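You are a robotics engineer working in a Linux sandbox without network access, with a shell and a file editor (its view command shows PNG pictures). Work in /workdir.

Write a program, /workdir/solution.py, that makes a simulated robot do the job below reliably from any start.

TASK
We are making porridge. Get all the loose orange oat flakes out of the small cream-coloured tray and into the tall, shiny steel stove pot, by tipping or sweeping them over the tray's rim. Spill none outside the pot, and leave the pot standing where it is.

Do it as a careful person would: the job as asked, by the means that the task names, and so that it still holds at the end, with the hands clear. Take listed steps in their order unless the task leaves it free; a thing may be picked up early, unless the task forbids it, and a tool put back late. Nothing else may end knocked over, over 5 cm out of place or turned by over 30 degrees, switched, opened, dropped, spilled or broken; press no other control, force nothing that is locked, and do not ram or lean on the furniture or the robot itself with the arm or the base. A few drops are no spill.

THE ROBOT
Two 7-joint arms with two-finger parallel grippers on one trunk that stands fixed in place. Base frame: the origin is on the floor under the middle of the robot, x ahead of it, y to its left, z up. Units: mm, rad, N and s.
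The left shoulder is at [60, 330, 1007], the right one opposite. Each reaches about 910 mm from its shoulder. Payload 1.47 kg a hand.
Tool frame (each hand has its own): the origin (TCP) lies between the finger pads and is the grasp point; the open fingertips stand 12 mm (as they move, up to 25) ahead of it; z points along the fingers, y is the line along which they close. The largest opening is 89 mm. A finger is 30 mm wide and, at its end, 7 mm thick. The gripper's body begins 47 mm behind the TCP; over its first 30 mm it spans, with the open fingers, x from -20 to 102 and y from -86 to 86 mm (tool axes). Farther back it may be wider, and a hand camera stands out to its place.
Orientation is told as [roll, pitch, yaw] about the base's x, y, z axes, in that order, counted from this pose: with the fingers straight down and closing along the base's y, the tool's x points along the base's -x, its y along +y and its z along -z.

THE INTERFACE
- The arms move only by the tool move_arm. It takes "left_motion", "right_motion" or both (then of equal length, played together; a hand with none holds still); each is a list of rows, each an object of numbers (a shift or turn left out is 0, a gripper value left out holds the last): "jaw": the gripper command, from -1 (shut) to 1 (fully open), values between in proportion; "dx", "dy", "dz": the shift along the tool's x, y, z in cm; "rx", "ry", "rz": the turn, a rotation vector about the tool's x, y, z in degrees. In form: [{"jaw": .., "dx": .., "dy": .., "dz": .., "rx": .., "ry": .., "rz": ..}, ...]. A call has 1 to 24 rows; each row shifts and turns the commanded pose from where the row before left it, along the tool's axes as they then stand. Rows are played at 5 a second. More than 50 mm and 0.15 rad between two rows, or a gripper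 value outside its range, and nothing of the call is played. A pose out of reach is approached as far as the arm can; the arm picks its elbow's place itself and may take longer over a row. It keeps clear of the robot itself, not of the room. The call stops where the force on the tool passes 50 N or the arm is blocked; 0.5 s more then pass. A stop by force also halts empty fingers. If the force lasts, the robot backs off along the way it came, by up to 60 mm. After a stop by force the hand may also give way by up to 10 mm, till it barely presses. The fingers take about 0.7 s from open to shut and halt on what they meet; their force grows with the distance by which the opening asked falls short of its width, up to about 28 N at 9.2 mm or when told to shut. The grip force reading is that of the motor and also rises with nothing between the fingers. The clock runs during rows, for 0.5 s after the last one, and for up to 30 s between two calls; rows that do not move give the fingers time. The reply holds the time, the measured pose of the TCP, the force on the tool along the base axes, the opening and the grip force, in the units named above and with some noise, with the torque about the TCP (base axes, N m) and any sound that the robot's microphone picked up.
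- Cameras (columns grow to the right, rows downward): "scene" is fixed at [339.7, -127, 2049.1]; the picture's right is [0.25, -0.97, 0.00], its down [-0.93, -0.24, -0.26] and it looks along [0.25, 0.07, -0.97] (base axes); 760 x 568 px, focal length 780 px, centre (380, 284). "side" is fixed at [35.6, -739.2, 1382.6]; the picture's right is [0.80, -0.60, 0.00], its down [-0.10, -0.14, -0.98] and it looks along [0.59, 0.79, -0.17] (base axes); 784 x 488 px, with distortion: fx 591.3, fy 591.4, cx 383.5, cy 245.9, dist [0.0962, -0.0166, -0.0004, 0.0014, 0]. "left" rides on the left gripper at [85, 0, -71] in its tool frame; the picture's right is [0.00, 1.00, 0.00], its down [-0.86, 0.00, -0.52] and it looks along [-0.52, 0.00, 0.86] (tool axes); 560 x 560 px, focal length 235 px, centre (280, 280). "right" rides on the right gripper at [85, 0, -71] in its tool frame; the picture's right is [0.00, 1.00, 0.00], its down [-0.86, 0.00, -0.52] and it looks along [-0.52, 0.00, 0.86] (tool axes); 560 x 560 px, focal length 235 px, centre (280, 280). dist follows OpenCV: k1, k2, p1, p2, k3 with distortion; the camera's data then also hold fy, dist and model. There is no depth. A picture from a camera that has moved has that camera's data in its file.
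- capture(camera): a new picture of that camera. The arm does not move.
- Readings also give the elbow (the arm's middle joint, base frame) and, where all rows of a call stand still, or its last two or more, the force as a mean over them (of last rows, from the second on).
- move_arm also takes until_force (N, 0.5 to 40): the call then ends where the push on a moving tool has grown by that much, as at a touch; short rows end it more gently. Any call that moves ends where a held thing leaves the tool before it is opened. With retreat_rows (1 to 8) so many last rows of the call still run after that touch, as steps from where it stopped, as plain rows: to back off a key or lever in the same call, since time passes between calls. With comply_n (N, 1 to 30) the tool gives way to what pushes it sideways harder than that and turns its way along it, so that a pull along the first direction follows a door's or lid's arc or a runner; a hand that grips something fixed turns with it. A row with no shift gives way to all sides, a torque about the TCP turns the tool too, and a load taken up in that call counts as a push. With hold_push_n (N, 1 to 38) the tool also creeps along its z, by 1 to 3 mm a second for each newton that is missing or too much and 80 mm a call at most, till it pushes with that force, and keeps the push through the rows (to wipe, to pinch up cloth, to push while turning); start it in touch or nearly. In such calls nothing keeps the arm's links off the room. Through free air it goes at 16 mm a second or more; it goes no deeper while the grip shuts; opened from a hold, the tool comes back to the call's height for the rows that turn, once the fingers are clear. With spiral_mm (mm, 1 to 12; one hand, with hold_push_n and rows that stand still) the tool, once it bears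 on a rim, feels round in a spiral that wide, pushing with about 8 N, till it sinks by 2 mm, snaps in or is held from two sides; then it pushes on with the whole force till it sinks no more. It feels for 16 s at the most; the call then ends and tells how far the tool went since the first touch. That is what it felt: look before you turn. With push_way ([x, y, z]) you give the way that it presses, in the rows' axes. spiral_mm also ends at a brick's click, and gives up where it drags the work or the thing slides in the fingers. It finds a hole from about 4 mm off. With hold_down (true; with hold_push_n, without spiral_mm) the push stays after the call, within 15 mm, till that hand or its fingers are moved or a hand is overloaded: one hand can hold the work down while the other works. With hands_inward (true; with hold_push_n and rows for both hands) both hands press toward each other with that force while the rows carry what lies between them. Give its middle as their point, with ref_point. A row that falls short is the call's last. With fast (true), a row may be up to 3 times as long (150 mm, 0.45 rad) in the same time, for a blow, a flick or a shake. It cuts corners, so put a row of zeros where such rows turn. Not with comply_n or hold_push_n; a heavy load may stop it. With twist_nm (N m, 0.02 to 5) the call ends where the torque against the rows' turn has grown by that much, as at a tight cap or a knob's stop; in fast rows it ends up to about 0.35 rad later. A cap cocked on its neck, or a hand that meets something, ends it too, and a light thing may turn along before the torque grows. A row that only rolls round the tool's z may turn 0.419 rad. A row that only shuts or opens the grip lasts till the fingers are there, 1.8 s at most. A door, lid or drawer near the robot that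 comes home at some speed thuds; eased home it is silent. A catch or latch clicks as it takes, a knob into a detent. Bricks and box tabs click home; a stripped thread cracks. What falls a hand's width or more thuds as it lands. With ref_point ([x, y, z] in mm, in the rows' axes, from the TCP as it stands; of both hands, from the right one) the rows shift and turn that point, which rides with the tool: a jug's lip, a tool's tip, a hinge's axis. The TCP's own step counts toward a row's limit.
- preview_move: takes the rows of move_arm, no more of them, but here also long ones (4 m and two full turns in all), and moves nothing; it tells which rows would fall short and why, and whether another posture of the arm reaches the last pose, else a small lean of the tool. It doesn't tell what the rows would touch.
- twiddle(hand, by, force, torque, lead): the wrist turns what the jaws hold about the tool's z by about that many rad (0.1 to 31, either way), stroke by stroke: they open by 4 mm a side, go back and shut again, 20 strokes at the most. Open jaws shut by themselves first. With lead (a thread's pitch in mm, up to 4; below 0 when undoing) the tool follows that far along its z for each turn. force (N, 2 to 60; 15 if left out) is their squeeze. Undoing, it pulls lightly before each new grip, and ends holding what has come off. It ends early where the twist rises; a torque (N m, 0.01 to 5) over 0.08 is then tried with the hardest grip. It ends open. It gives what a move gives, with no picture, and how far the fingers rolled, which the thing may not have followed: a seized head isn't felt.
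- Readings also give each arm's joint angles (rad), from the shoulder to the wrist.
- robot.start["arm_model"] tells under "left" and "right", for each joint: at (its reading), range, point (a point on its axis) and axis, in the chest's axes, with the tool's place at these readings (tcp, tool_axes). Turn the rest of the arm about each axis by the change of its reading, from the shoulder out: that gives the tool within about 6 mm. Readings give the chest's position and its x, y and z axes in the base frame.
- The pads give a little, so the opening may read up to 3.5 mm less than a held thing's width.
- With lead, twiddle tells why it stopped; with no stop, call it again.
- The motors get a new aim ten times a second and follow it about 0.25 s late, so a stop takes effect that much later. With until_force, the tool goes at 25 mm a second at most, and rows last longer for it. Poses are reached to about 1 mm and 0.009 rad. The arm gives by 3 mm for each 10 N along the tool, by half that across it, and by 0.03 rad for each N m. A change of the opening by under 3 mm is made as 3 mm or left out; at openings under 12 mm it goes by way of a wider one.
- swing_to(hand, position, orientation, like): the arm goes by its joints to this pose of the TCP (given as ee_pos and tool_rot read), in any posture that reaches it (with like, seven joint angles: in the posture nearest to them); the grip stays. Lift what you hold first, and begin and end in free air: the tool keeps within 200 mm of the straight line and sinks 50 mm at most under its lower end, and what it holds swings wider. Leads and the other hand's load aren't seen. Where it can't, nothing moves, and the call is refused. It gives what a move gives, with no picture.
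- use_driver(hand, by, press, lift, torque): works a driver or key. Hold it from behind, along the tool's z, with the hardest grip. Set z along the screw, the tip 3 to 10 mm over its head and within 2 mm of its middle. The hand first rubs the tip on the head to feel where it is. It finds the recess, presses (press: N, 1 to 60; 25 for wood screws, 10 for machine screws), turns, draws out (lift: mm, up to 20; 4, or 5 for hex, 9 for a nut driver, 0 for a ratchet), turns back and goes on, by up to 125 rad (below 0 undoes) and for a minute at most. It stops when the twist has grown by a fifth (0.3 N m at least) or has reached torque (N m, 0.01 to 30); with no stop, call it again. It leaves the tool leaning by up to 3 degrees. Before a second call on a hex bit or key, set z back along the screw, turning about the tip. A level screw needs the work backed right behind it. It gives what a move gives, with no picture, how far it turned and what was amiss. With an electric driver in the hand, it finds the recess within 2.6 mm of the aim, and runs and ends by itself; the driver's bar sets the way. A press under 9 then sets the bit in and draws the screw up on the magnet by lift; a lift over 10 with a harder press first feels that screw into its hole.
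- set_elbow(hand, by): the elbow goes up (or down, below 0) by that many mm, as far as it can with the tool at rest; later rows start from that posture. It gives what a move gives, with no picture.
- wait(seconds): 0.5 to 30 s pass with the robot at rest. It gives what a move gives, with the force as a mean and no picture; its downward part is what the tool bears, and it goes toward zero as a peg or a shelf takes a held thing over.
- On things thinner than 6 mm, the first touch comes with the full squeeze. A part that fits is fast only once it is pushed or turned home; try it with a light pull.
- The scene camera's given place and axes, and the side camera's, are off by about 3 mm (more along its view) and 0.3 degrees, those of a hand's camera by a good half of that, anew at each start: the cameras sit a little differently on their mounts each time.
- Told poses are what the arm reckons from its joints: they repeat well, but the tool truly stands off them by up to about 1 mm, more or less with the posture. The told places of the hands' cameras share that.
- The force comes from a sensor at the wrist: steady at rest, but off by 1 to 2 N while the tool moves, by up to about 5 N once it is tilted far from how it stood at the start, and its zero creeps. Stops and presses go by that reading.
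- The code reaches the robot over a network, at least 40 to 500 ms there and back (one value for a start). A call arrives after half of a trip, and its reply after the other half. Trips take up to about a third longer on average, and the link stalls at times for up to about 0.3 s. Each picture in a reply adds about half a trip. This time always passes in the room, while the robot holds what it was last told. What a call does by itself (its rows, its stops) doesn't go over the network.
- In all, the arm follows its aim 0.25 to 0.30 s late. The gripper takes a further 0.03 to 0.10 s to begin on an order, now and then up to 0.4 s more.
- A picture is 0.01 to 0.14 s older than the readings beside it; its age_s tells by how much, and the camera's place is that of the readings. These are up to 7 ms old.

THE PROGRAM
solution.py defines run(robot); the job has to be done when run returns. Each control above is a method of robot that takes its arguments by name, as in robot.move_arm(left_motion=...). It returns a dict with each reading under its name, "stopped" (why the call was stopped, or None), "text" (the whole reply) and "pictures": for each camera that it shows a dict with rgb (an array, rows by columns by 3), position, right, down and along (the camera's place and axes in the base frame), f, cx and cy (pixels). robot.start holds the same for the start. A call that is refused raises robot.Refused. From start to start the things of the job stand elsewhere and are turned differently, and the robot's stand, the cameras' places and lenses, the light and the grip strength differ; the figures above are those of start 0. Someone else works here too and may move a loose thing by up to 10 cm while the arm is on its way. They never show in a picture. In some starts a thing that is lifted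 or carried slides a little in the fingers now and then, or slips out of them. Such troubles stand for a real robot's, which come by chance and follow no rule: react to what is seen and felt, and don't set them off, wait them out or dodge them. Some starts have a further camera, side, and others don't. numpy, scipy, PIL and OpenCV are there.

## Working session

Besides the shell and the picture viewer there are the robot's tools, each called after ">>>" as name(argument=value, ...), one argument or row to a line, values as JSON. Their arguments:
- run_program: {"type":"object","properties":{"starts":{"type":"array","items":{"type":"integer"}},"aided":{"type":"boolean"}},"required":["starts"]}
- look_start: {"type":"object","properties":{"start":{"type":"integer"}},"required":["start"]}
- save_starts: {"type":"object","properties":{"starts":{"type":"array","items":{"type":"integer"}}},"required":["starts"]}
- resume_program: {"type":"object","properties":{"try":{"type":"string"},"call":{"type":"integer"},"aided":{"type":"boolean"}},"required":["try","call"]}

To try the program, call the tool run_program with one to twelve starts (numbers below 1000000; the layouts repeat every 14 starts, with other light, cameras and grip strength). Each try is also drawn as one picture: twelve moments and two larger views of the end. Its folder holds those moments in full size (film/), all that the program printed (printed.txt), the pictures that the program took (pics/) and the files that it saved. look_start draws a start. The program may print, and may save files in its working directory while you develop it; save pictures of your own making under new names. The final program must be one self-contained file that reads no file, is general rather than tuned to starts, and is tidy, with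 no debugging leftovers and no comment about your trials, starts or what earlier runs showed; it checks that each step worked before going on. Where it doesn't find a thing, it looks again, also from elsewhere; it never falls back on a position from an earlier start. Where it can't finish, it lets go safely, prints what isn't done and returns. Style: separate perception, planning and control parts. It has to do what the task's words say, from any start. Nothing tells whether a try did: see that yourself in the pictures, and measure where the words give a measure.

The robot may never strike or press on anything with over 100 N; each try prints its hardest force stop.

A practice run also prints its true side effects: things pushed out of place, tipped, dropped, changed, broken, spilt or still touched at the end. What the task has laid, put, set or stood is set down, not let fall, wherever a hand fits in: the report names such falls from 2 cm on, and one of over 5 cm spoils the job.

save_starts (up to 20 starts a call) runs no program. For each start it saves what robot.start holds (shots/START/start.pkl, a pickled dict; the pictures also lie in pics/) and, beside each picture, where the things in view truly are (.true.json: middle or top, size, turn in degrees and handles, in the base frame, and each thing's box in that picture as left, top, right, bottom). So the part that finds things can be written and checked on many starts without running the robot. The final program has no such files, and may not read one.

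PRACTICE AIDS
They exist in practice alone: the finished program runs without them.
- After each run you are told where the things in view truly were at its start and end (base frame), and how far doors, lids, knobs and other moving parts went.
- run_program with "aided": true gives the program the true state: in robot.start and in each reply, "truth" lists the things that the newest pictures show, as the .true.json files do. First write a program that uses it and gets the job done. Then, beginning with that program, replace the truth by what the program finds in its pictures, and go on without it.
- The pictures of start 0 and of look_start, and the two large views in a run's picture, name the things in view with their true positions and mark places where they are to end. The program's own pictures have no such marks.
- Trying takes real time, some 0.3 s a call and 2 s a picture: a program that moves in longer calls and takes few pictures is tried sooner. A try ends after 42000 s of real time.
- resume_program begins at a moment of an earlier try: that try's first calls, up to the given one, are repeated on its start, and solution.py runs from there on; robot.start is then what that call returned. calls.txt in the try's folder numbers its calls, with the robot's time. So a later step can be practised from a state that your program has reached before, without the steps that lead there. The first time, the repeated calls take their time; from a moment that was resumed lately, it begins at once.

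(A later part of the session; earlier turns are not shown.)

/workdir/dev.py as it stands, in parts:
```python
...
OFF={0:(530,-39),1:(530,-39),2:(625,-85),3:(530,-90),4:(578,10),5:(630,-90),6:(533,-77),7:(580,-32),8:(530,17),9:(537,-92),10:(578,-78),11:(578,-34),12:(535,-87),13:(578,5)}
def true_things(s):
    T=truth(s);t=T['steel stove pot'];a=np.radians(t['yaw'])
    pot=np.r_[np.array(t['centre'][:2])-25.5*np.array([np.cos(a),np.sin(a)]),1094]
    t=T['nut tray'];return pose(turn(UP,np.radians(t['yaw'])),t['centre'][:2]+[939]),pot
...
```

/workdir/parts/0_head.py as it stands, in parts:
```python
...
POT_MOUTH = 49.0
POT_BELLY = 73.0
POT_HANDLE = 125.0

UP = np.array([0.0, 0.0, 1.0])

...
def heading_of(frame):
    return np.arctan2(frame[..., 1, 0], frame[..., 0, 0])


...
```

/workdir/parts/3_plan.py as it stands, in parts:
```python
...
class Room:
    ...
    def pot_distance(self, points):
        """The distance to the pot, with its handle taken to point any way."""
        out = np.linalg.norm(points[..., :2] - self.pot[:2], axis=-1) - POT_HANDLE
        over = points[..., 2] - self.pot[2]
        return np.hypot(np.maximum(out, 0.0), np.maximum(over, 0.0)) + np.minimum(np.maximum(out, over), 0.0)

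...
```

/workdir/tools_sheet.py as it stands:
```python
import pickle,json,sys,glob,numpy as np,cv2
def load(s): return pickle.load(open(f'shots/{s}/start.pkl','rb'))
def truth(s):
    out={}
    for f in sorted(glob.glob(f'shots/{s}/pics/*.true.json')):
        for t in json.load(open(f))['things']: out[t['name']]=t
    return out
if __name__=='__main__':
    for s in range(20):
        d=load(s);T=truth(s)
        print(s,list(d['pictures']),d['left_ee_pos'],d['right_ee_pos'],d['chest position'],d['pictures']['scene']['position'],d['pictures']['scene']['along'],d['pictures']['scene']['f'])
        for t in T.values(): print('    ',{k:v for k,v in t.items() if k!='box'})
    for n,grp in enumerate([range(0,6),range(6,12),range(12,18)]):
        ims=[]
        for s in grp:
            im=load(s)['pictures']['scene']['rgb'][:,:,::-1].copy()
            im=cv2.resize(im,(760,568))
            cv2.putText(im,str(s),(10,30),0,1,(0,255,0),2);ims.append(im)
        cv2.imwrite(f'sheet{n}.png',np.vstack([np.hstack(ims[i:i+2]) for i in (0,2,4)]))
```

```bash
cd /workdir; cat parts/3_plan.py parts/4_ctl.py; cat exp1.py; cat dev.py t6.py
```

```text
# Boxes round what stands near the hob and hangs over it. Their x and y count from the
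# middle of the hob's front edge and their z from the worktop.
FIXTURES = np.array([
    [(-45, -2000, -900), (600, 2000, 0)],      # worktop and base units
    [(525, -2000, 0), (700, 2000, 1200)],      # back wall
    [(195, -320, 625), (600, 300, 1200)],      # cooker hood with its handle
    [(205, 285, 465), (600, 2000, 1200)],      # wall cupboards, left
    [(205, -2000, 465), (600, -310, 1200)],    # wall cupboards, right
    [(290, -420, 0), (480, -290, 370)],        # water tank
    [(230, -730, 0), (530, -400, 390)],        # coffee machine
    [(120, -660, 170), (240, -440, 340)],      # its spouts
    [(75, -730, 0), (270, -435, 50)],          # its drip tray
    [(250, 190, 0), (330, 270, 92)],           # jar
    [(330, 160, 0), (505, 290, 200)],          # jug
], float)

# Balls (x, y, z, radius) round the hand, in the tool's frame.
HAND_BALLS = np.array([
    (0, 35, -50, 22), (0, -35, -50, 22), (0, 52, -70, 22), (0, -52, -70, 22), (0, 0, -72, 30),
    (0, 22, -110, 38), (0, -22, -110, 38), (0, 0, -165, 42), (0, 0, -210, 42), (0, 0, -250, 46),
    (-42, 0, -102, 26), (92, 0, -83, 25), (58, 0, -110, 14),
], float)
TRAY_BALLS = np.array([(x, y, -17.5, 17.5) for x in (-58, 0, 58) for y in (-38, 38)])

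FINGER_TIP = 25.0
FINGER_HALF = 16.0
HOVER = 70.0
FULL_TILT = np.radians(142.0)


@dataclass(frozen=True)
class Room:
    """What the arm has to keep clear of."""
    hob: np.ndarray
    pot: np.ndarray

    def fixture_distance(self, points):
        local = points[..., None, :] - self.hob
        outside = np.maximum(FIXTURES[:, 0] - local, local - FIXTURES[:, 1])
        inside = np.minimum(outside.max(-1), 0.0)
        return (np.linalg.norm(np.maximum(outside, 0.0), axis=-1) + inside).min(-1)

    def pot_distance(self, points):
        """The distance to the pot, with its handle taken to point any way."""
        out = np.linalg.norm(points[..., :2] - self.pot[:2], axis=-1) - POT_HANDLE
        over = points[..., 2] - self.pot[2]
        return np.hypot(np.maximum(out, 0.0), np.maximum(over, 0.0)) + np.minimum(np.maximum(out, over), 0.0)

    def clearance(self, tool, joints):
        """The least gap between the room and the hand or forearm, for each of many postures."""
        share = np.array([0.0, 0.25, 0.5, 0.75, 1.0])[:, None]
        forearm = joints[:, None, 4] * (1.0 - share) + joints[:, None, 3] * share
        centres = np.concatenate([carry(tool, HAND_BALLS[:, :3]), forearm], 1)
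        radii = np.r_[HAND_BALLS[:, 3], 70.0, 75.0, 70.0, 65.0, 80.0]
        return (np.minimum(self.fixture_distance(centres), self.pot_distance(centres)) - radii).min(1)


@dataclass(frozen=True)
class Grasp:
    """A pinch on one wall: the wall's outward normal, the way the fingers point along it, their lean."""
    normal: np.ndarray
    ahead: np.ndarray
    lean: float

    @property
    def tool(self):
        """The tool's pose in the tray's frame."""
        sin, cos = np.sin(self.lean), np.cos(self.lean)
        x, z = cos * self.ahead + sin * UP, sin * self.ahead - cos * UP
        across, along = np.abs(self.normal[:2]) @ TRAY_HALF, np.abs(self.ahead[:2]) @ TRAY_HALF
        depth, from_end = 22.0, 40.0
        place = (self.normal * (across - TRAY_WALL / 2.0) - self.ahead * (along - from_end)
                 + UP * (FINGER_TIP * cos + FINGER_HALF * sin - depth))
        return pose(np.c_[x, np.cross(z, x), z], place)


@dataclass(frozen=True)
class Pour:
    """A way to tip the tray over one corner.

    downhill is the direction in the tray's frame that is tipped down; heading is where
    that direction points in the room at no tilt, and swing is how far it turns till full tilt.
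    """
    corner: np.ndarray
    downhill: float
    heading: float
    swing: float

    @property
    def lip(self):
        """The point of the rim that the flakes run over, in the tray's frame."""
        return np.r_[self.corner * (TRAY_HALF - TRAY_WALL - 0.5), 0.0]

    def profile(self, tilts):
        """The tray's poses about the pot's mouth, for a heading of zero, dipped as deep as is safe."""
        leeway = 7.0
        rotation = turn((0, 1, 0), tilts) @ turn(UP, -self.downhill)
        ahead = np.interp(np.degrees(tilts), [60.0, 90.0, 140.0], [6.0, 4.0, -10.0])
        shell = np.vstack([tray_outline(spacing=2.0, z=z)[0] for z in np.linspace(0.0, -TRAY_HEIGHT, 8)])
        points = carry(pose(rotation, np.c_[ahead, 0.0 * ahead, 0.0 * ahead]), shell - self.lip)
        inward = np.maximum(POT_MOUTH - np.linalg.norm(points[..., :2], axis=-1), 0.0)
        needed = np.sqrt(np.maximum(leeway ** 2 - inward ** 2, 0.0)) - points[..., 2]
        height = np.where(inward < leeway, needed, -np.inf).max(1)
        return pose(rotation, np.c_[ahead, 0.0 * ahead, height] - rotation @ self.lip)

    def poses(self, pot, tilts, profile=None):
        """The tray's poses in the room at these tilts."""
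        tilts = np.asarray(tilts, float)
        profile = self.profile(tilts) if profile is None else profile
        return pose(turn(UP, self.heading + self.swing * tilts / FULL_TILT), pot) @ profile


@dataclass(frozen=True)
class Plan:
    """One hand's way through the job; roll and spin are the turns about the upright on the way
    to the tray and from there to the pot."""
    hand: str
    grasp: Grasp
    pour: Pour
    roll: float
    spin: float
    cost: float


def blend(start, goal, spin, count):
    """Poses after start up to goal, (count, ..., 4, 4), that turn by spin about the upright on the way."""
    start, goal = np.broadcast_arrays(start, goal)
    rest = rotvec(goal[..., :3, :3] @ np.swapaxes(turn(UP, spin) @ start[..., :3, :3], -1, -2))
    return np.array([
        pose(Rotation.from_rotvec(rest * s).as_matrix() @ turn(UP, spin * s) @ start[..., :3, :3],
             start[..., :3, 3] * (1.0 - s) + goal[..., :3, 3] * s)
        for s in np.arange(1, count + 1) / count])


def tool_heading(tool):
    """Where the line along which the fingers close points, seen from above."""
    return np.arctan2(tool[..., 1, 1], tool[..., 0, 1])


class Trial:
    """Follows many paths of one arm at once and keeps the worst that each has met."""

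    def __init__(self, arm, room, postures):
        self.arm, self.room, self.q = arm, room, postures
        self.slack = np.full(len(postures), np.inf)
        self.clearance = np.full(len(postures), np.inf)
        self.missed = np.zeros(len(postures))

    def follow(self, path, rounds=3):
        for target in path:
            self.q, missed, joints = self.arm.follow(self.q, target, rounds)
            self.slack = np.minimum(self.slack, self.arm.slack(self.q))
            self.clearance = np.minimum(self.clearance, self.room.clearance(target, joints))
            self.missed = np.maximum(self.missed, missed)
        return self

    def pick(self, index):
        chosen = Trial(self.arm, self.room, self.q[index])
        chosen.slack, chosen.clearance, chosen.missed = self.slack[index], self.clearance[index], self.missed[index]
        return chosen

    @property
    def cost(self):
        cost = (8.0 * np.maximum(0.45 - self.slack, 0.0) ** 2 / 0.45 ** 2
                + 6.0 * np.maximum(25.0 - self.clearance, 0.0) ** 2 / 25.0 ** 2)
        return np.where((self.missed < 6.0) & (self.clearance > 2.0) & (self.slack > 0.03), cost, np.inf)


def grasp_options():
    for normal, side, lean in product([(1, 0, 0), (-1, 0, 0), (0, 1, 0), (0, -1, 0)], (1, -1), (20, 35, 50)):
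        yield Grasp(np.array(normal, float), side * np.cross(UP, normal), np.radians(lean))


def pour_options(grasp):
    """The pours over the two corners that the fingers point at."""
    for side, slant in product((1, -1), (40, 50)):
        corner = (grasp.ahead + side * grasp.normal)[:2]
        downhill = np.arctan2(corner[1] * np.sin(np.radians(slant)), corner[0] * np.cos(np.radians(slant)))
        yield Pour(corner, downhill, 0.0, 0.0)


def carry_height(room):
    """The height of the tray's rim at which it passes well over the pot."""
    return room.pot[2] + TRAY_HEIGHT + 35.0


def plan_job(arms, tools, postures, room, tray, flake_end):
    """The plans that the arms can carry out, best first."""
    plans = []
    tilts = np.linspace(0.0, FULL_TILT, 9)
    for hand, arm in arms.items():
        grasps = list(grasp_options()) * 2
        held = tray @ np.array([grasp.tool for grasp in grasps])
        roll = wrap(tool_heading(held) - tool_heading(tools[hand]))
        roll[len(roll) // 2:] -= 2.0 * np.pi * np.sign(roll[len(roll) // 2:])
        raised = shifted(held, UP * (carry_height(room) - tray[2, 3]))
        reach = Trial(arm, room, np.tile(postures[hand], (len(grasps), 1)))
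        reach.follow(blend(tools[hand], raised, roll, 12))
        reach.follow(blend(raised, held, 0.0, 3)).follow(blend(held, raised, 0.0, 3))
        for index in np.flatnonzero(np.isfinite(reach.cost)):
            grasp, pours, paths = grasps[index], [], []
            for base in pour_options(grasp):
                profile = base.profile(tilts)
                for heading, swing in product(np.radians(np.arange(-180, 180, 20)), np.radians([-50, 0, 50])):
                    pours.append(replace(base, heading=heading, swing=swing))
                    paths.append(pours[-1].poses(room.pot, tilts, profile) @ grasp.tool)
            paths = np.array(paths)
            wrists = carry(paths, [(0.0, 0.0, -247.0)])[..., 0, :]
            near = np.flatnonzero(np.linalg.norm(wrists - arm.shoulder, axis=-1).max(1) < 720.0)
            if not len(near):
                continue
            paths = np.swapaxes(paths[near], 0, 1)
            over = pose(paths[0, :, :3, :3], np.c_[paths[0, :, :2, 3], np.full(len(near), raised[index, 2, 3])])
            spin = wrap(tool_heading(over) - tool_heading(raised[index]))
            trial = reach.pick(np.full(len(near), index)).follow(blend(raised[index], over, spin, 6)).follow(paths)
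            for k in np.flatnonzero(np.isfinite(trial.cost)):
                pour = pours[near[k]]
                cost = (trial.cost[k] + preference(grasp, pour, flake_end)
                        + 0.1 * abs(roll[index]) + 0.3 * abs(spin[k]))
                plans.append(Plan(hand, grasp, pour, roll[index], spin[k], cost))
    return sorted(plans, key=lambda plan: plan.cost)


def preference(grasp, pour, flake_end):
    """The cost of what makes a pour less sure, whatever the arm's posture."""
    short_wall = abs(grasp.normal[0]) > 0.5
    beside_grip = pour.corner @ grasp.normal[:2] > 0.0
    far_slide = pour.corner[0] != flake_end
    grip_in_flakes = grasp.tool[0, 3] * flake_end > 0.0
    return (2.0 * short_wall + 0.7 * far_slide + 0.5 * grip_in_flakes + 2.0 * (beside_grip and grip_in_flakes)
            + 2.0 * (short_wall and not beside_grip) + 0.5 * abs(pour.swing))


# ======================================================================================
# Control
# ======================================================================================

FINGERS_DOWN = np.diag([-1.0, 1.0, -1.0])
MAX_ROWS = 24
MAX_OPENING = 89.0

# The longest shift and turn of one row.
BRISK = (40.0, 0.12)
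STEADY = (20.0, 0.07)
GENTLE = (5.0, 0.03)
TRICKLE = (3.0, 0.012)


def tool_of(readings, hand):
    rotation = Rotation.from_euler("xyz", readings[hand + "_tool_rot"]).as_matrix()
    return pose(rotation @ FINGERS_DOWN, readings[hand + "_ee_pos"])


def row_between(a, b):
    step = np.linalg.inv(a) @ b
    values = np.r_[step[:3, 3] / 10.0, np.degrees(rotvec(step[:3, :3]))]
    return dict(zip(("dx", "dy", "dz", "rx", "ry", "rz"), values.tolist()))


def pace(path, speed):
    """Cut a path into calls: lists of poses, one a row, that start and end softly."""
    effort = np.array([max(np.divide(gap(a, b), speed)) for a, b in zip(path, path[1:])])
    marks = np.r_[0.0, np.cumsum(effort + 1e-9)]
    count = int(np.ceil(marks[-1] / (MAX_ROWS - 3)))
    rows = min(MAX_ROWS, int(np.ceil(marks[-1] / count)) + 2)
    ramp = np.minimum(1.0, np.minimum(np.arange(rows), np.arange(rows)[::-1]) / 3.0 + 1.0 / 3.0)
    calls = []
    for call in range(count):
        poses = []
        for mark in (call + np.cumsum(ramp) / ramp.sum()) * marks[-1] / count:
            k = min(np.searchsorted(marks, mark), len(effort))
            share = (mark - marks[k - 1]) / (marks[k] - marks[k - 1])
            a, b = path[k - 1], path[k]
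            part = Rotation.from_rotvec(share * rotvec(a[:3, :3].T @ b[:3, :3])).as_matrix()
            poses.append(pose(a[:3, :3] @ part, a[:3, 3] + share * (b[:3, 3] - a[:3, 3])))
        calls.append(poses)
    return calls


class Body:
    """The robot's controls in terms of poses, and its newest readings."""

    def __init__(self, robot):
        self.robot = robot
        self.readings = robot.start

    def tool(self, hand):
        return tool_of(self.readings, hand)

    def posture(self, hand):
        return np.array(self.readings[hand + "_joint angles"])

    def opening(self, hand):
        return self.readings[hand + "_gripper_width"]

    def play(self, hand, rows, **options):
        self.readings = self.robot.move_arm(**{hand + "_motion": rows}, **options)
        return self.readings["stopped"]

    def move(self, hand, path, speed, **options):
        """Lead the tool through these poses; gives why it stopped, or None."""
        for poses in pace([self.tool(hand), *path], speed):
            rows = [row_between(a, b) for a, b in zip([self.tool(hand)] + poses, poses)]
            stopped = self.play(hand, rows, **options)
            if stopped:
                return stopped
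        return None

    def set_jaws(self, hand, opening):
        self.play(hand, [{"jaw": 2.0 * opening / MAX_OPENING - 1.0}, {}, {}])


import pickle,time
OFF={(669,135):(530,-39),(634,158):(530,-39),(700,103):(625,-85),(645,152):(530,-90),(643,226):(578,10),(752,-3):(630,-90),(678,111):(533,-77),(699,110):(580,-32),(644,166):(530,17),(637,100):(537,-92),(687,100):(578,-78),(733,130):(578,-34),(634,149):(535,-87),(629,149):(578,5)}
def run(robot):
    b=Body(robot);d=robot.start;LOG=[]
    print(d['truth'])
    tr=d['truth'];tr=tr['things'] if isinstance(tr,dict) else tr
    T={t['name']:t for t in tr}
    t=T['steel stove pot'];a=np.radians(t['yaw'])
    pot=np.r_[np.array(t['centre'][:2])-25.5*np.array([np.cos(a),np.sin(a)]),1094]
    t=T['nut tray'];tray=pose(turn(UP,np.radians(t['yaw'])),t['centre'][:2]+[939])
    key=min(OFF,key=lambda k:np.hypot(k[0]-tray[0,3],k[1]-tray[1,3]))
    room=Room(np.r_[OFF[key],904.],pot)
    arms={h:Arm(d,h) for h in HANDS}
    p=plan_job(arms,{h:b.tool(h) for h in HANDS},{h:b.posture(h) for h in HANDS},room,tray,-1)[0]
    h=p.hand;o='left' if h=='right' else 'right';print(p)
    def snap(tag,cams=()):
        r=b.readings
        print('==',tag,r['t'],r['stopped'],r[h+'_ee_pos'],r[h+'_joint angles'],r[h+'_contact_force'],r[h+'_ft_torque'],r[h+'_gripper_width'],r[h+'_finger_force'],list(r.get('pictures',{})))
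        for c in cams:
            x=robot.capture(camera=c);LOG.append((tag,c,x['pictures'][c],{k:v for k,v in x.items() if k!='pictures'}))
            if c==h: print('    ',[(t['name'],t.get('centre'),t.get('yaw'),t.get('tilt')) for t in x['truth'] if 'dial' not in t['name']])
    held=tray@p.grasp.tool;raised=shifted(held,UP*(carry_height(room)-939))
    # watcher
    sgn=1 if o=='left' else -1
    cam=pot+np.array([-60,sgn*420,230.]);al=pot+[0,0,20]-cam;al/=np.linalg.norm(al)
    rt=np.cross(al,UP);rt/=np.linalg.norm(rt);dn=np.cross(al,rt)
    Ct=np.array([[0,1,0],[-0.8561,0,-0.5167],[-0.5167,0,0.8561]]).T
    W=pose(np.c_[rt,dn,al],cam)@np.linalg.inv(pose(Rotation.from_matrix(Ct).as_matrix(),[85,0,-71]))
    sp=wrap(tool_heading(W)-tool_heading(b.tool(o)))
    print(b.move(o,blend(b.tool(o),W,sp,10),BRISK),b.posture(o),gap(b.tool(o),W));print(b.readings['text'])
    q=b.posture(h)[None];path=blend(b.tool(h),raised,p.roll,12)
    print('predicted',Trial(arms[h],room,q).follow(path[:,None]).q.round(2))
    print(b.move(h,path,BRISK));b.set_jaws(h,32);snap('raised',[h,o])
    b.move(h,[shifted(held,UP*45)],STEADY);snap('hover',[h])
    b.move(h,[held],GENTLE,until_force=6);snap('down',[h]);print(gap(b.tool(h),held))
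    b.set_jaws(h,0);snap('shut',[h])
    b.move(h,[shifted(held,UP*15)],GENTLE);snap('lift',[h])
    b.move(h,[raised],STEADY);snap('up',[h])
    g=p.grasp.tool
    first=p.pour.poses(pot,[0.])[0]@g;over=pose(first[:3,:3],np.r_[first[:2,3],raised[2,3]])
    path=blend(raised,over,p.spin,6)
    b.move(h,path[:3],STEADY);snap('half',[h])
    b.move(h,path[3:],STEADY);snap('over',[h,o])
    last=0
    for deg in [25,45,60,70,80,90,100,110,120,130,142]:
        tl=np.radians(np.linspace(last,deg,6));last=deg
        P=p.pour.poses(pot,tl)@g
        print(b.move(h,P[1:] if deg>25 else P,GENTLE if deg<50 else TRICKLE),gap(b.tool(h),P[-1]));snap(f'tilt{deg}',[h,o])
    P=p.pour.poses(pot,np.radians(np.linspace(142,0,20)))@g
    b.move(h,shifted(P,UP*10),STEADY)
    b.move(h,blend(b.tool(h),raised,-p.spin,6),BRISK);snap('back',[h])
    b.move(h,[shifted(held,UP*10)],STEADY)
    print(b.move(h,[shifted(held,-UP*4)],GENTLE,until_force=3));snap('set');print(b.tool(h)[:3,3]-held[:3,3])
    b.set_jaws(h,32);b.move(h,[raised],STEADY);snap('end',[h,'scene'])
    pickle.dump(LOG,open('log.pkl','wb'))
import time,pickle,json,glob,sys
DEBUG={}
for f in ['0_head','1_perc','1b_fit','2_kin','3_plan','4_ctl']: exec(compile(open(f'/workdir/parts/{f}.py').read(),f,'exec'))
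from tools_sheet import load,truth
OFF={0:(530,-39),1:(530,-39),2:(625,-85),3:(530,-90),4:(578,10),5:(630,-90),6:(533,-77),7:(580,-32),8:(530,17),9:(537,-92),10:(578,-78),11:(578,-34),12:(535,-87),13:(578,5)}
def true_things(s):
    T=truth(s);t=T['steel stove pot'];a=np.radians(t['yaw'])
    pot=np.r_[np.array(t['centre'][:2])-25.5*np.array([np.cos(a),np.sin(a)]),1094]
    t=T['nut tray'];return pose(turn(UP,np.radians(t['yaw'])),t['centre'][:2]+[939]),pot
def start_views(d):
    V={}
    for c in ('scene','left','right'):
        v=View(d['pictures'][c])
        if c!='scene':
            v.tool=tool_of(d,c)
            for sh in hand_shapes(d[c+'_gripper_width']): v.hide(carry(v.tool,sh))
        V[c]=v
    return V
import time
for f in ['0_head','2_kin','3_plan']: exec(open(f'parts/{f}.py').read())
from tools_sheet import *
OFF={0:(530,-39),1:(530,-39),2:(625,-85),3:(530,-90),4:(578,10),5:(630,-90),6:(533,-77),7:(580,-32),8:(530,17),9:(537,-92),10:(578,-78),11:(578,-34),12:(535,-87),13:(578,5)}
def rot(d,h): return pose(Rotation.from_euler('xyz',d[h+'_tool_rot']).as_matrix()@np.diag([-1.,1,-1]),d[h+'_ee_pos'])
for s in range(14):
    d=load(s);T=truth(s);t=T['steel stove pot'];a=np.radians(t['yaw'])
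    pot=np.r_[np.array(t['centre'][:2])-25.5*np.array([np.cos(a),np.sin(a)]),1094]
    t=T['nut tray'];tray=pose(turn(UP,np.radians(t['yaw'])),t['centre'][:2]+[939])
    room=Room(np.r_[OFF[s],904.],pot)
    t0=time.time()
    P=plan_job({h:Arm(d,h) for h in HANDS},{h:rot(d,h) for h in HANDS},{h:np.array(d[h+'_joint angles']) for h in HANDS},room,tray,-1)
    print(s,len(P),round(time.time()-t0,1),pot.round())
    seen=set()
    for p in P:
        k=(p.hand,tuple(p.grasp.normal),tuple(p.grasp.ahead),tuple(p.pour.corner))
        if k in seen: continue
        seen.add(k)
        print('   ',p.hand,p.grasp.normal[:2],p.grasp.ahead[:2]+0,round(np.degrees(p.grasp.lean)),'corner',p.pour.corner,'adj' if p.pour.corner@p.grasp.normal[:2]>0 else 'opp',np.degrees([p.pour.downhill,p.pour.heading,p.pour.swing,p.roll,p.spin]).round(),round(p.cost,2))
        if len(seen)>3: break
pr=Pour(np.array([1,1.]),np.radians(45),0,0);tl=np.radians(np.arange(0,151,10))
print(np.c_[np.degrees(tl),carry(pr.profile(tl),[pr.lip])[:,0]].round(1))
```

```bash
cd /workdir; ls runs/004_start1 runs/004_start1/film runs/004_start1/pics | head -120; cat runs/004_start1/calls.txt | head -70; cat tools_sheet.py; cat t11.py
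```

```text
runs/004_start1:
calls.txt
film
film.png
log.pkl
pics
printed.txt
solution.py

runs/004_start1/film:
00_0s.png
01_14s.png
02_19s.png
03_30s.png
04_43s.png
05_59s.png
06_64s.png
07_79s.png
08_93s.png
09_106s.png
10_112s.png
11_118s.png

runs/004_start1/pics:
000_left.json
000_left.png
000_right.json
000_right.png
000_scene.json
000_scene.png
000_side.json
000_side.png
007_right.json
007_right.png
008_left.json
008_left.png
011_right.json
011_right.png
013_right.json
013_right.png
016_right.json
016_right.png
018_right.json
018_right.png
021_right.json
021_right.png
023_right.json
023_right.png
026_right.json
026_right.png
027_left.json
027_left.png
030_right.json
030_right.png
031_left.json
031_left.png
033_right.json
033_right.png
034_left.json
034_left.png
038_right.json
038_right.png
039_left.json
039_left.png
042_right.json
042_right.png
043_left.json
043_left.png
045_right.json
045_right.png
046_left.json
046_left.png
049_right.json
049_right.png
050_left.json
050_left.png
053_right.json
053_right.png
054_left.json
054_left.png
056_right.json
056_right.png
057_left.json
057_left.png
060_right.json
060_right.png
061_left.json
061_left.png
064_right.json
064_right.png
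065_left.json
065_left.png
068_right.json
068_right.png
069_left.json
069_left.png
075_right.json
075_right.png
081_right.json
081_right.png
082_scene.json
082_scene.png
1 5.7 s move_arm
2 9.7 s move_arm
3 13.7 s move_arm
4 15.4 s move_arm
5 15.6 s capture
6 15.9 s capture
7 18.9 s move_arm
8 19.1 s capture
9 22.1 s move_arm
10 22.3 s capture
11 24.2 s move_arm
12 24.4 s capture
13 26.2 s move_arm
14 26.4 s capture
15 29.8 s move_arm
16 30.0 s capture
17 33.3 s move_arm
18 33.5 s capture
19 36.8 s move_arm
20 37.0 s capture
21 37.3 s capture
22 42.7 s move_arm
23 43.0 s capture
24 43.2 s capture
25 46.9 s move_arm
26 47.1 s capture
27 47.3 s capture
28 50.8 s move_arm
29 54.1 s move_arm
30 54.3 s capture
31 54.7 s capture
32 58.9 s move_arm
33 59.1 s capture
34 59.4 s capture
35 63.7 s move_arm
36 63.9 s capture
37 64.2 s capture
38 68.4 s move_arm
39 68.6 s capture
40 68.9 s capture
41 73.3 s move_arm
42 73.5 s capture
43 73.8 s capture
44 78.0 s move_arm
45 78.2 s capture
46 78.5 s capture
47 82.8 s move_arm
48 83.0 s capture
49 83.2 s capture
50 87.5 s move_arm
51 87.7 s capture
52 88.0 s capture
53 92.9 s move_arm
54 93.1 s capture
55 93.4 s capture
56 98.2 s move_arm
57 103.0 s move_arm
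58 106.3 s move_arm
59 106.5 s capture
60 110.1 s move_arm
61 111.9 s move_arm
62 113.5 s move_arm
63 117.1 s move_arm
64 117.3 s capture
65 117.6 s capture
import pickle,json,sys,glob,numpy as np,cv2
def load(s): return pickle.load(open(f'shots/{s}/start.pkl','rb'))
def truth(s):
    out={}
    for f in sorted(glob.glob(f'shots/{s}/pics/*.true.json')):
        for t in json.load(open(f))['things']: out[t['name']]=t
    return out
if __name__=='__main__':
    for s in range(20):
        d=load(s);T=truth(s)
        print(s,list(d['pictures']),d['left_ee_pos'],d['right_ee_pos'],d['chest position'],d['pictures']['scene']['position'],d['pictures']['scene']['along'],d['pictures']['scene']['f'])
        for t in T.values(): print('    ',{k:v for k,v in t.items() if k!='box'})
    for n,grp in enumerate([range(0,6),range(6,12),range(12,18)]):
        ims=[]
        for s in grp:
            im=load(s)['pictures']['scene']['rgb'][:,:,::-1].copy()
            im=cv2.resize(im,(760,568))
            cv2.putText(im,str(s),(10,30),0,1,(0,255,0),2);ims.append(im)
        cv2.imwrite(f'sheet{n}.png',np.vstack([np.hstack(ims[i:i+2]) for i in (0,2,4)]))
from dev import *
np.set_printoptions(suppress=True,precision=2,linewidth=200)
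L=pickle.load(open('runs/004_start1/log.pkl','rb'))
tray,pot=true_things(1)
MOUNT=pose(Rotation.from_matrix(np.array([[0,1,0],[-0.8561,0,-0.5167],[-0.5167,0,0.8561]]).T).as_matrix(),[85,0,-71])
g=Grasp(np.array([0,1.,0]),np.array([-1.,0,0]),np.radians(50)).tool
inh=np.linalg.inv(g)
X,Y=np.meshgrid(GRID_X,GRID_Y,indexing='ij')
ims=[];corr=np.zeros(3);S=[]
def d6(a,b):
    m=np.linalg.inv(a)@b;return np.r_[m[:3,3],np.degrees(rotvec(m[:3,:3]))]
for tag,c,p,r in L:
    if c!='right': continue
    v=View(p);v.tool=v.frame@np.linalg.inv(MOUNT)
    v.frame=v.frame@pose(None,corr)
    for sh in hand_shapes(32 if tag in('raised','hover','down','end') else 3): v.hide(carry(v.tool,sh))
    t0=time.time()
    if tag in('raised','hover','down','end'):
        t=locate_standing_tray(v,nudged(tray,[7,-6,0,0,0,.03]));print(tag,None if t is None else d6(tray,t),DEBUG['support'],round(time.time()-t0,2))
        f=find_tray(v,(X>530)&(X<930));print('    coarse',None if f is None else d6(tray,f),DEBUG['tray'])
    else:
        t=locate_held_tray(v,inh);print(tag,None if t is None else d6(np.linalg.inv(g),t),DEBUG['support'],round(time.time()-t0,2))
        if tag=='shut':
            w=v.tool@t;pt=(w@g)[:3,3]
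            e=UP*(939-w[2,3])+v.tool[:3,1]*((v.tool[:3,3]-pt)@v.tool[:3,1]);print('e',e);corr=v.frame[:3,:3].T@e;print(corr)
        if t is not None: inh=t
        t=v.tool@inh
        v.hide(carry(t,box_corners((-73,73),(-53,53),(-35,2))))
    f=find_pot(v,(X>530)&(X<930)&(abs(Y)<400));print('    pot coarse',None if f is None else f-pot,round(DEBUG['pot'],2),round(DEBUG['pot2'],2))
    DEBUG['rim']=None
    s=sight_rim(v,pot+[2,-2,0]);print('    pot',None if s is None else s[1]-pot,DEBUG['rim'])
    if s: S.append((tag,s[0]))
    im=p['rgb'][:,:,::-1].copy();im[v.free<.5]=im[v.free<.5]*.6+np.array([80,0,0])
    if t is not None:
        for q in v.project(carry(t,tray_silhouette(v,t)[0])): cv2.circle(im,tuple(q.round().astype(int)),1,(0,255,0))
    if s:
        for q in v.project(v.frame[:3,3]+s[0].rays*100): cv2.circle(im,tuple(q.round().astype(int)),1,(0,0,255))
    cv2.putText(im,tag,(5,20),0,.7,(0,255,0),2);ims.append(im)
for use in [('tilt25','tilt45'),('tilt25','tilt60'),('tilt25','tilt60','tilt80'),[t for t,_ in S]]:
  for freeR in (0,1):
    ss=[s for t,s in S if t in use]
    f=optimize.least_squares(lambda p:np.r_[np.concatenate([(s.radii(np.r_[p[:2],1094],p[2:5])-49-p[5]*freeR)/1 for s in ss]),p[2:5]/2,p[5]/2],np.r_[pot[:2],0,0,0,0])
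    print(use,f.x[:2]-pot[:2],f.x[2:],np.std(f.fun))
cv2.imwrite('v.png',np.vstack([np.hstack([ims[i] for i in r]) for r in [(0,1,3),(6,8,10),(12,15,17)]]))
```

View /workdir/start0/pics/000_scene.png

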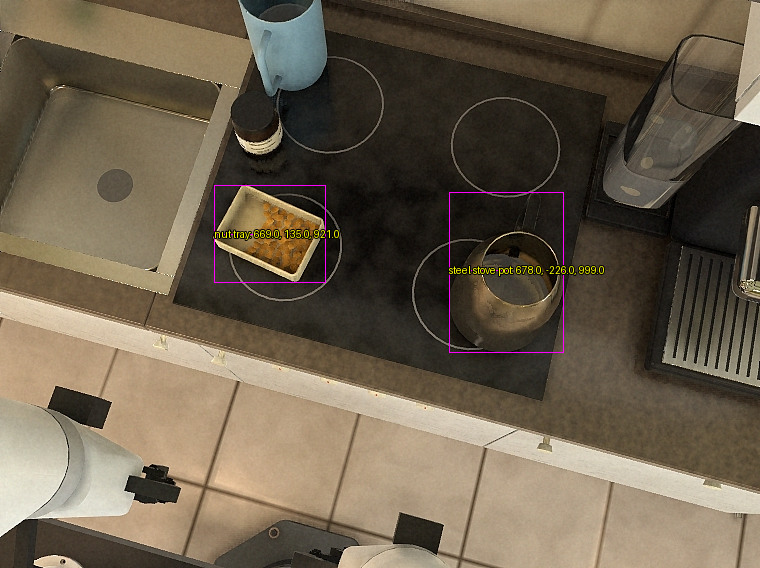

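View /workdir/v.png

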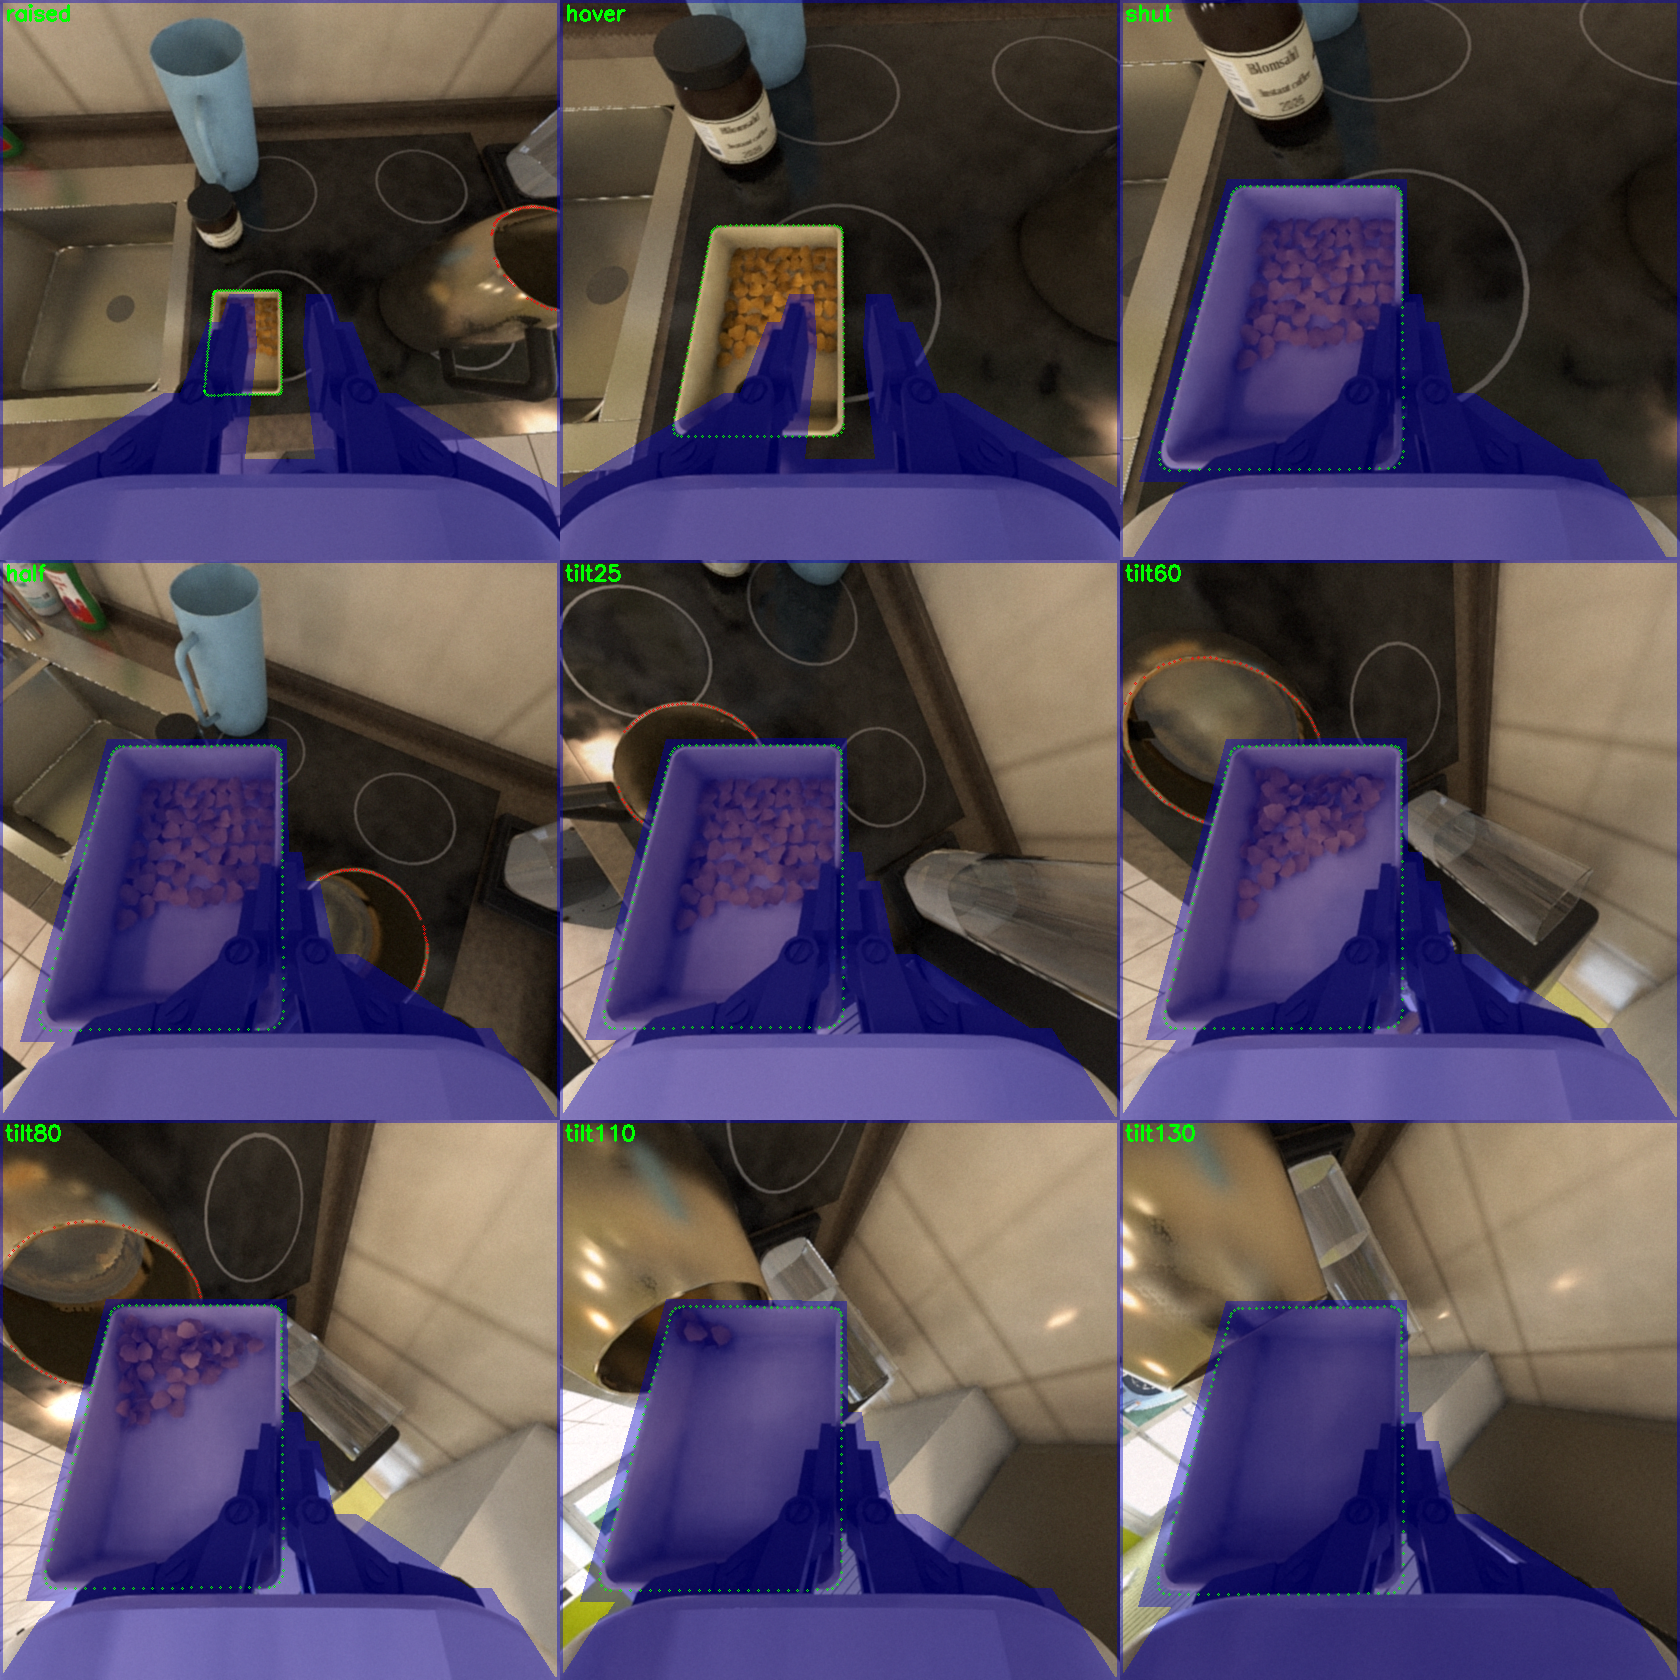

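```bash
cd /workdir; cp -r parts parts_v1; cat > /tmp/e.py <<'EOF'
s=open('parts/3_plan.py').read()
s=s.replace('''    (0, 35, -50, 22), (0, -35, -50, 22), (0, 52, -70, 22), (0, -52, -70, 22), (0, 0, -72, 30),
    (0, 22, -110, 38), (0, -22, -110, 38), (0, 0, -165, 42), (0, 0, -210, 42), (0, 0, -250, 46),
''','''    (0, 0, 0, 16), (0, 45, -50, 22), (0, -45, -50, 22), (0, 25, -80, 33), (0, -25, -80, 33),
    (0, 15, -120, 40), (0, -15, -120, 40), (0, 0, -165, 42), (0, 0, -210, 42), (0, 0, -250, 46),
''')
a=s.index('    def pot_distance');b=s.index('    def clearance')
s=s[:a]+'''    def pot_distance(self, points):
        """The distance to the pot, with its handle taken to point any way."""
        out = np.linalg.norm(points[..., :2] - self.pot[:2], axis=-1)[..., None] - (POT_MOUTH + 3.0, POT_HANDLE)
        over = points[..., 2:] - self.pot[2] + (0.0, HANDLE_DROP)
        return (np.hypot(np.maximum(out, 0.0), np.maximum(over, 0.0)) + np.minimum(np.maximum(out, over), 0.0)).min(-1)

'''+s[b:]
s=s.replace('np.radians(142.0)','np.radians(135.0)')
open('parts/3_plan.py','w').write(s)
s=open('parts/0_head.py').read()
s=s.replace('POT_HANDLE = 125.0\n','POT_HANDLE = 125.0\nHANDLE_DROP = 14.0\n')
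open('parts/0_head.py','w').write(s)
EOF
python3 /tmp/e.py; python3 t6.py; python3 -c "
from dev import *
for s in range(14):
    t,p=true_things(s);print(s,t[:2,3],round(np.degrees(heading_of(t))),p.round(),OFF[s],truth(s)['steel stove pot']['yaw'], (t[:2,3]-OFF[s]).round(), (p[:2]-OFF[s]).round())
d=load(0);print(d['arm_model']['left']['range'],d['arm_model']['right']['range'])
"
```

```text
0 33 0.8 [ 652. -226. 1094.]
    right [-1.  0.] [ 0. -1.] 50 corner [ 1. -1.] opp [ -40.   80.    0. -190.   40.] 5.94
    right [0. 1.] [1. 0.] 35 corner [ 1. -1.] opp [ -50.  -60.  -50. -100.  -90.] 6.2
    right [0. 1.] [1. 0.] 50 corner [1. 1.] adj [  40.  120.    0. -100.    0.] 8.44
1 27 0.9 [ 676. -126. 1094.]
    right [0. 1.] [-1.  0.] 50 corner [-1. -1.] opp [-130.  100.    0. -183.   53.] 0.62
    right [0. 1.] [-1.  0.] 50 corner [-1.  1.] adj [ 140.  -80.    0. -183.  -37.] 5.6
    left [0. 1.] [-1.  0.] 50 corner [-1.  1.] adj [ 140. -120.    0.  177.  -77.] 5.79
    left [ 0. -1.] [-1.  0.] 50 corner [-1. -1.] adj [-140.   40.   50.  177.    3.] 5.83
2 7 0.5 [ 775. -220. 1094.]
    right [ 0. -1.] [1. 0.] 50 corner [1. 1.] opp [  50.   80.   50. -195.   45.] 2.21
    right [ 0. -1.] [1. 0.] 50 corner [ 1. -1.] adj [ -40.  -80.    0. -195.  -25.] 8.74
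3 17 0.7 [ 743. -131. 1094.]
    right [ 0. -1.] [1. 0.] 50 corner [1. 1.] opp [  50.  100.    0. -172.   42.] 1.91
    right [0. 1.] [1. 0.] 50 corner [ 1. -1.] opp [ -50.  -40.  -50. -172.    2.] 2.31
    right [ 0. -1.] [1. 0.] 50 corner [ 1. -1.] adj [ -40.  -60.    0. -172.  -28.] 8.9
    right [0. 1.] [1. 0.] 50 corner [1. 1.] adj [  40.  100.    0. -172.   52.] 9.2
4 0 0.7 [ 737. -101. 1094.]
5 12 0.4 [ 755. -283. 1094.]
    right [0. 1.] [1. 0.] 50 corner [ 1. -1.] opp [ -50.  -60.  -50. -128.  -62.] 2.18
    right [0. 1.] [1. 0.] 50 corner [1. 1.] adj [  40.  100.    0. -128.    8.] 8.53
6 19 0.6 [ 638. -177. 1094.]
    right [ 0. -1.] [-1.  0.] 35 corner [-1.  1.] opp [ 130.  -80.    0. -111.  -99.] 1.78
    right [1. 0.] [0. 1.] 50 corner [-1.  1.] opp [ 140.  100.    0. -201.   71.] 4.72
7 6 0.4 [ 665.  -87. 1094.]
    left [0. 1.] [-1.  0.] 50 corner [-1. -1.] opp [-130.   40.   50.   87.   83.] 1.49
    left [0. 1.] [-1.  0.] 50 corner [-1.  1.] adj [ 140. -120.    0.   87.   13.] 5.28
8 4 0.6 [ 735.  -69. 1094.]
    left [ 0. -1.] [1. 0.] 50 corner [ 1. -1.] adj [ -40. -100.  -50.  115.    5.] 9.41
    left [0. 1.] [1. 0.] 50 corner [1. 1.] adj [ 40.  40.  50. 115.  65.] 9.79
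9 29 0.9 [ 640. -265. 1094.]
    right [1. 0.] [0. 1.] 50 corner [-1.  1.] opp [ 140.   80.    0. -157.    7.] 4.31
    right [-1.  0.] [0. 1.] 50 corner [1. 1.] opp [  40.  -40.  -50. -157.  -13.] 5.98
10 14 0.6 [ 716. -132. 1094.]
    right [0. 1.] [1. 0.] 50 corner [ 1. -1.] opp [ -50.  -80.    0. -158.  -52.] 1.83
    right [0. 1.] [1. 0.] 50 corner [1. 1.] adj [  40.  100.    0. -158.   38.] 8.74
11 0 0.2 [ 726.  -82. 1094.]
12 34 0.8 [ 707. -207. 1094.]
    right [ 0. -1.] [1. 0.] 50 corner [1. 1.] opp [  50.  100.    0. -162.   32.] 1.65
    right [0. 1.] [1. 0.] 50 corner [ 1. -1.] opp [ -50.  -40.  -50. -162.   -8.] 1.96
    right [0. 1.] [1. 0.] 50 corner [1. 1.] adj [  40.   80.    0. -162.   22.] 8.66
    right [ 0. -1.] [1. 0.] 50 corner [ 1. -1.] adj [ -40.  -80.    0. -162.  -58.] 8.85
13 13 0.9 [ 728. -108. 1094.]
    right [ 0. -1.] [-1.  0.] 50 corner [-1.  1.] opp [ 130.  -40.  -50. -108.  -62.] 0.95
    right [ 0. -1.] [-1.  0.] 50 corner [-1. -1.] adj [-140.  100.    0. -108.  -12.] 5.32
    left [ 0. -1.] [-1.  0.] 50 corner [-1. -1.] adj [-140.   40.   50.  252.  -72.] 9.86
    left [ 0. -1.] [1. 0.] 50 corner [ 1. -1.] adj [ -40. -120.    0.   72.   28.] 12.25
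[[  0.    6.    0.   42. ]
 [ 10.    6.    0.   36. ]
 [ 20.    6.    0.   29.9]
 [ 30.    6.    0.   23.8]
 [ 40.    6.    0.   17.6]
 [ 50.    6.    0.   11.1]
 [ 60.    6.    0.    4.1]
 [ 70.    5.3   0.   -3.1]
 [ 80.    4.7   0.  -11.3]
 [ 90.    4.    0.  -20.6]
 [100.    1.2   0.  -28.5]
 [110.   -1.6   0.  -29.8]
 [120.   -4.4   0.  -26.3]
 [130.   -7.2   0.  -22.1]
 [140.  -10.    0.  -17.2]
 [150.  -10.    0.  -11.4]]
0 [669. 135.] 80 [ 652. -226. 1094.] (530, -39) 0.0 [139. 174.] [ 122. -187.]
1 [634. 158.] 177 [ 676. -126. 1094.] (530, -39) 164.0 [104. 197.] [146. -87.]
2 [700. 103.] -15 [ 775. -220. 1094.] (625, -85) -152.0 [ 75. 188.] [ 150. -135.]
3 [645. 152.] 8 [ 743. -131. 1094.] (530, -90) -85.0 [115. 242.] [213. -41.]
4 [643. 226.] -51 [ 737. -101. 1094.] (578, 10) -83.0 [ 65. 216.] [ 159. -111.]
5 [752.  -3.] 52 [ 755. -283. 1094.] (630, -90) 3.0 [122.  87.] [ 125. -193.]
6 [678. 111.] -111 [ 638. -177. 1094.] (533, -77) -81.0 [145. 188.] [ 105. -100.]
7 [699. 110.] 87 [ 665.  -87. 1094.] (580, -32) 5.0 [119. 142.] [ 85. -55.]
8 [644. 166.] -65 [ 735.  -69. 1094.] (530, 17) -133.0 [114. 149.] [205. -86.]
9 [637. 100.] -67 [ 640. -265. 1094.] (537, -92) 15.0 [100. 192.] [ 103. -173.]
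10 [687. 100.] 22 [ 716. -132. 1094.] (578, -78) -42.0 [109. 178.] [138. -54.]
11 [733. 130.] 72 [ 726.  -82. 1094.] (578, -34) -162.0 [155. 164.] [148. -48.]
12 [634. 149.] 18 [ 707. -207. 1094.] (535, -87) 114.0 [ 99. 236.] [ 172. -120.]
13 [629. 149.] -108 [ 728. -108. 1094.] (578, 5) -3.0 [ 51. 144.] [ 150. -113.]
[[-3.05433, 3.05433], [-2.02458, 2.05949], [-3.05433, 3.05433], [-0.05236, 3.15905], [-3.05433, 3.05433], [-1.65806, 3.10669], [-3.05433, 3.05433]] [[-3.05433, 3.05433], [-2.02458, 2.05949], [-3.05433, 3.05433], [-0.05236, 3.15905], [-3.05433, 3.05433], [-1.65806, 3.10669], [-3.05433, 3.05433]]
```

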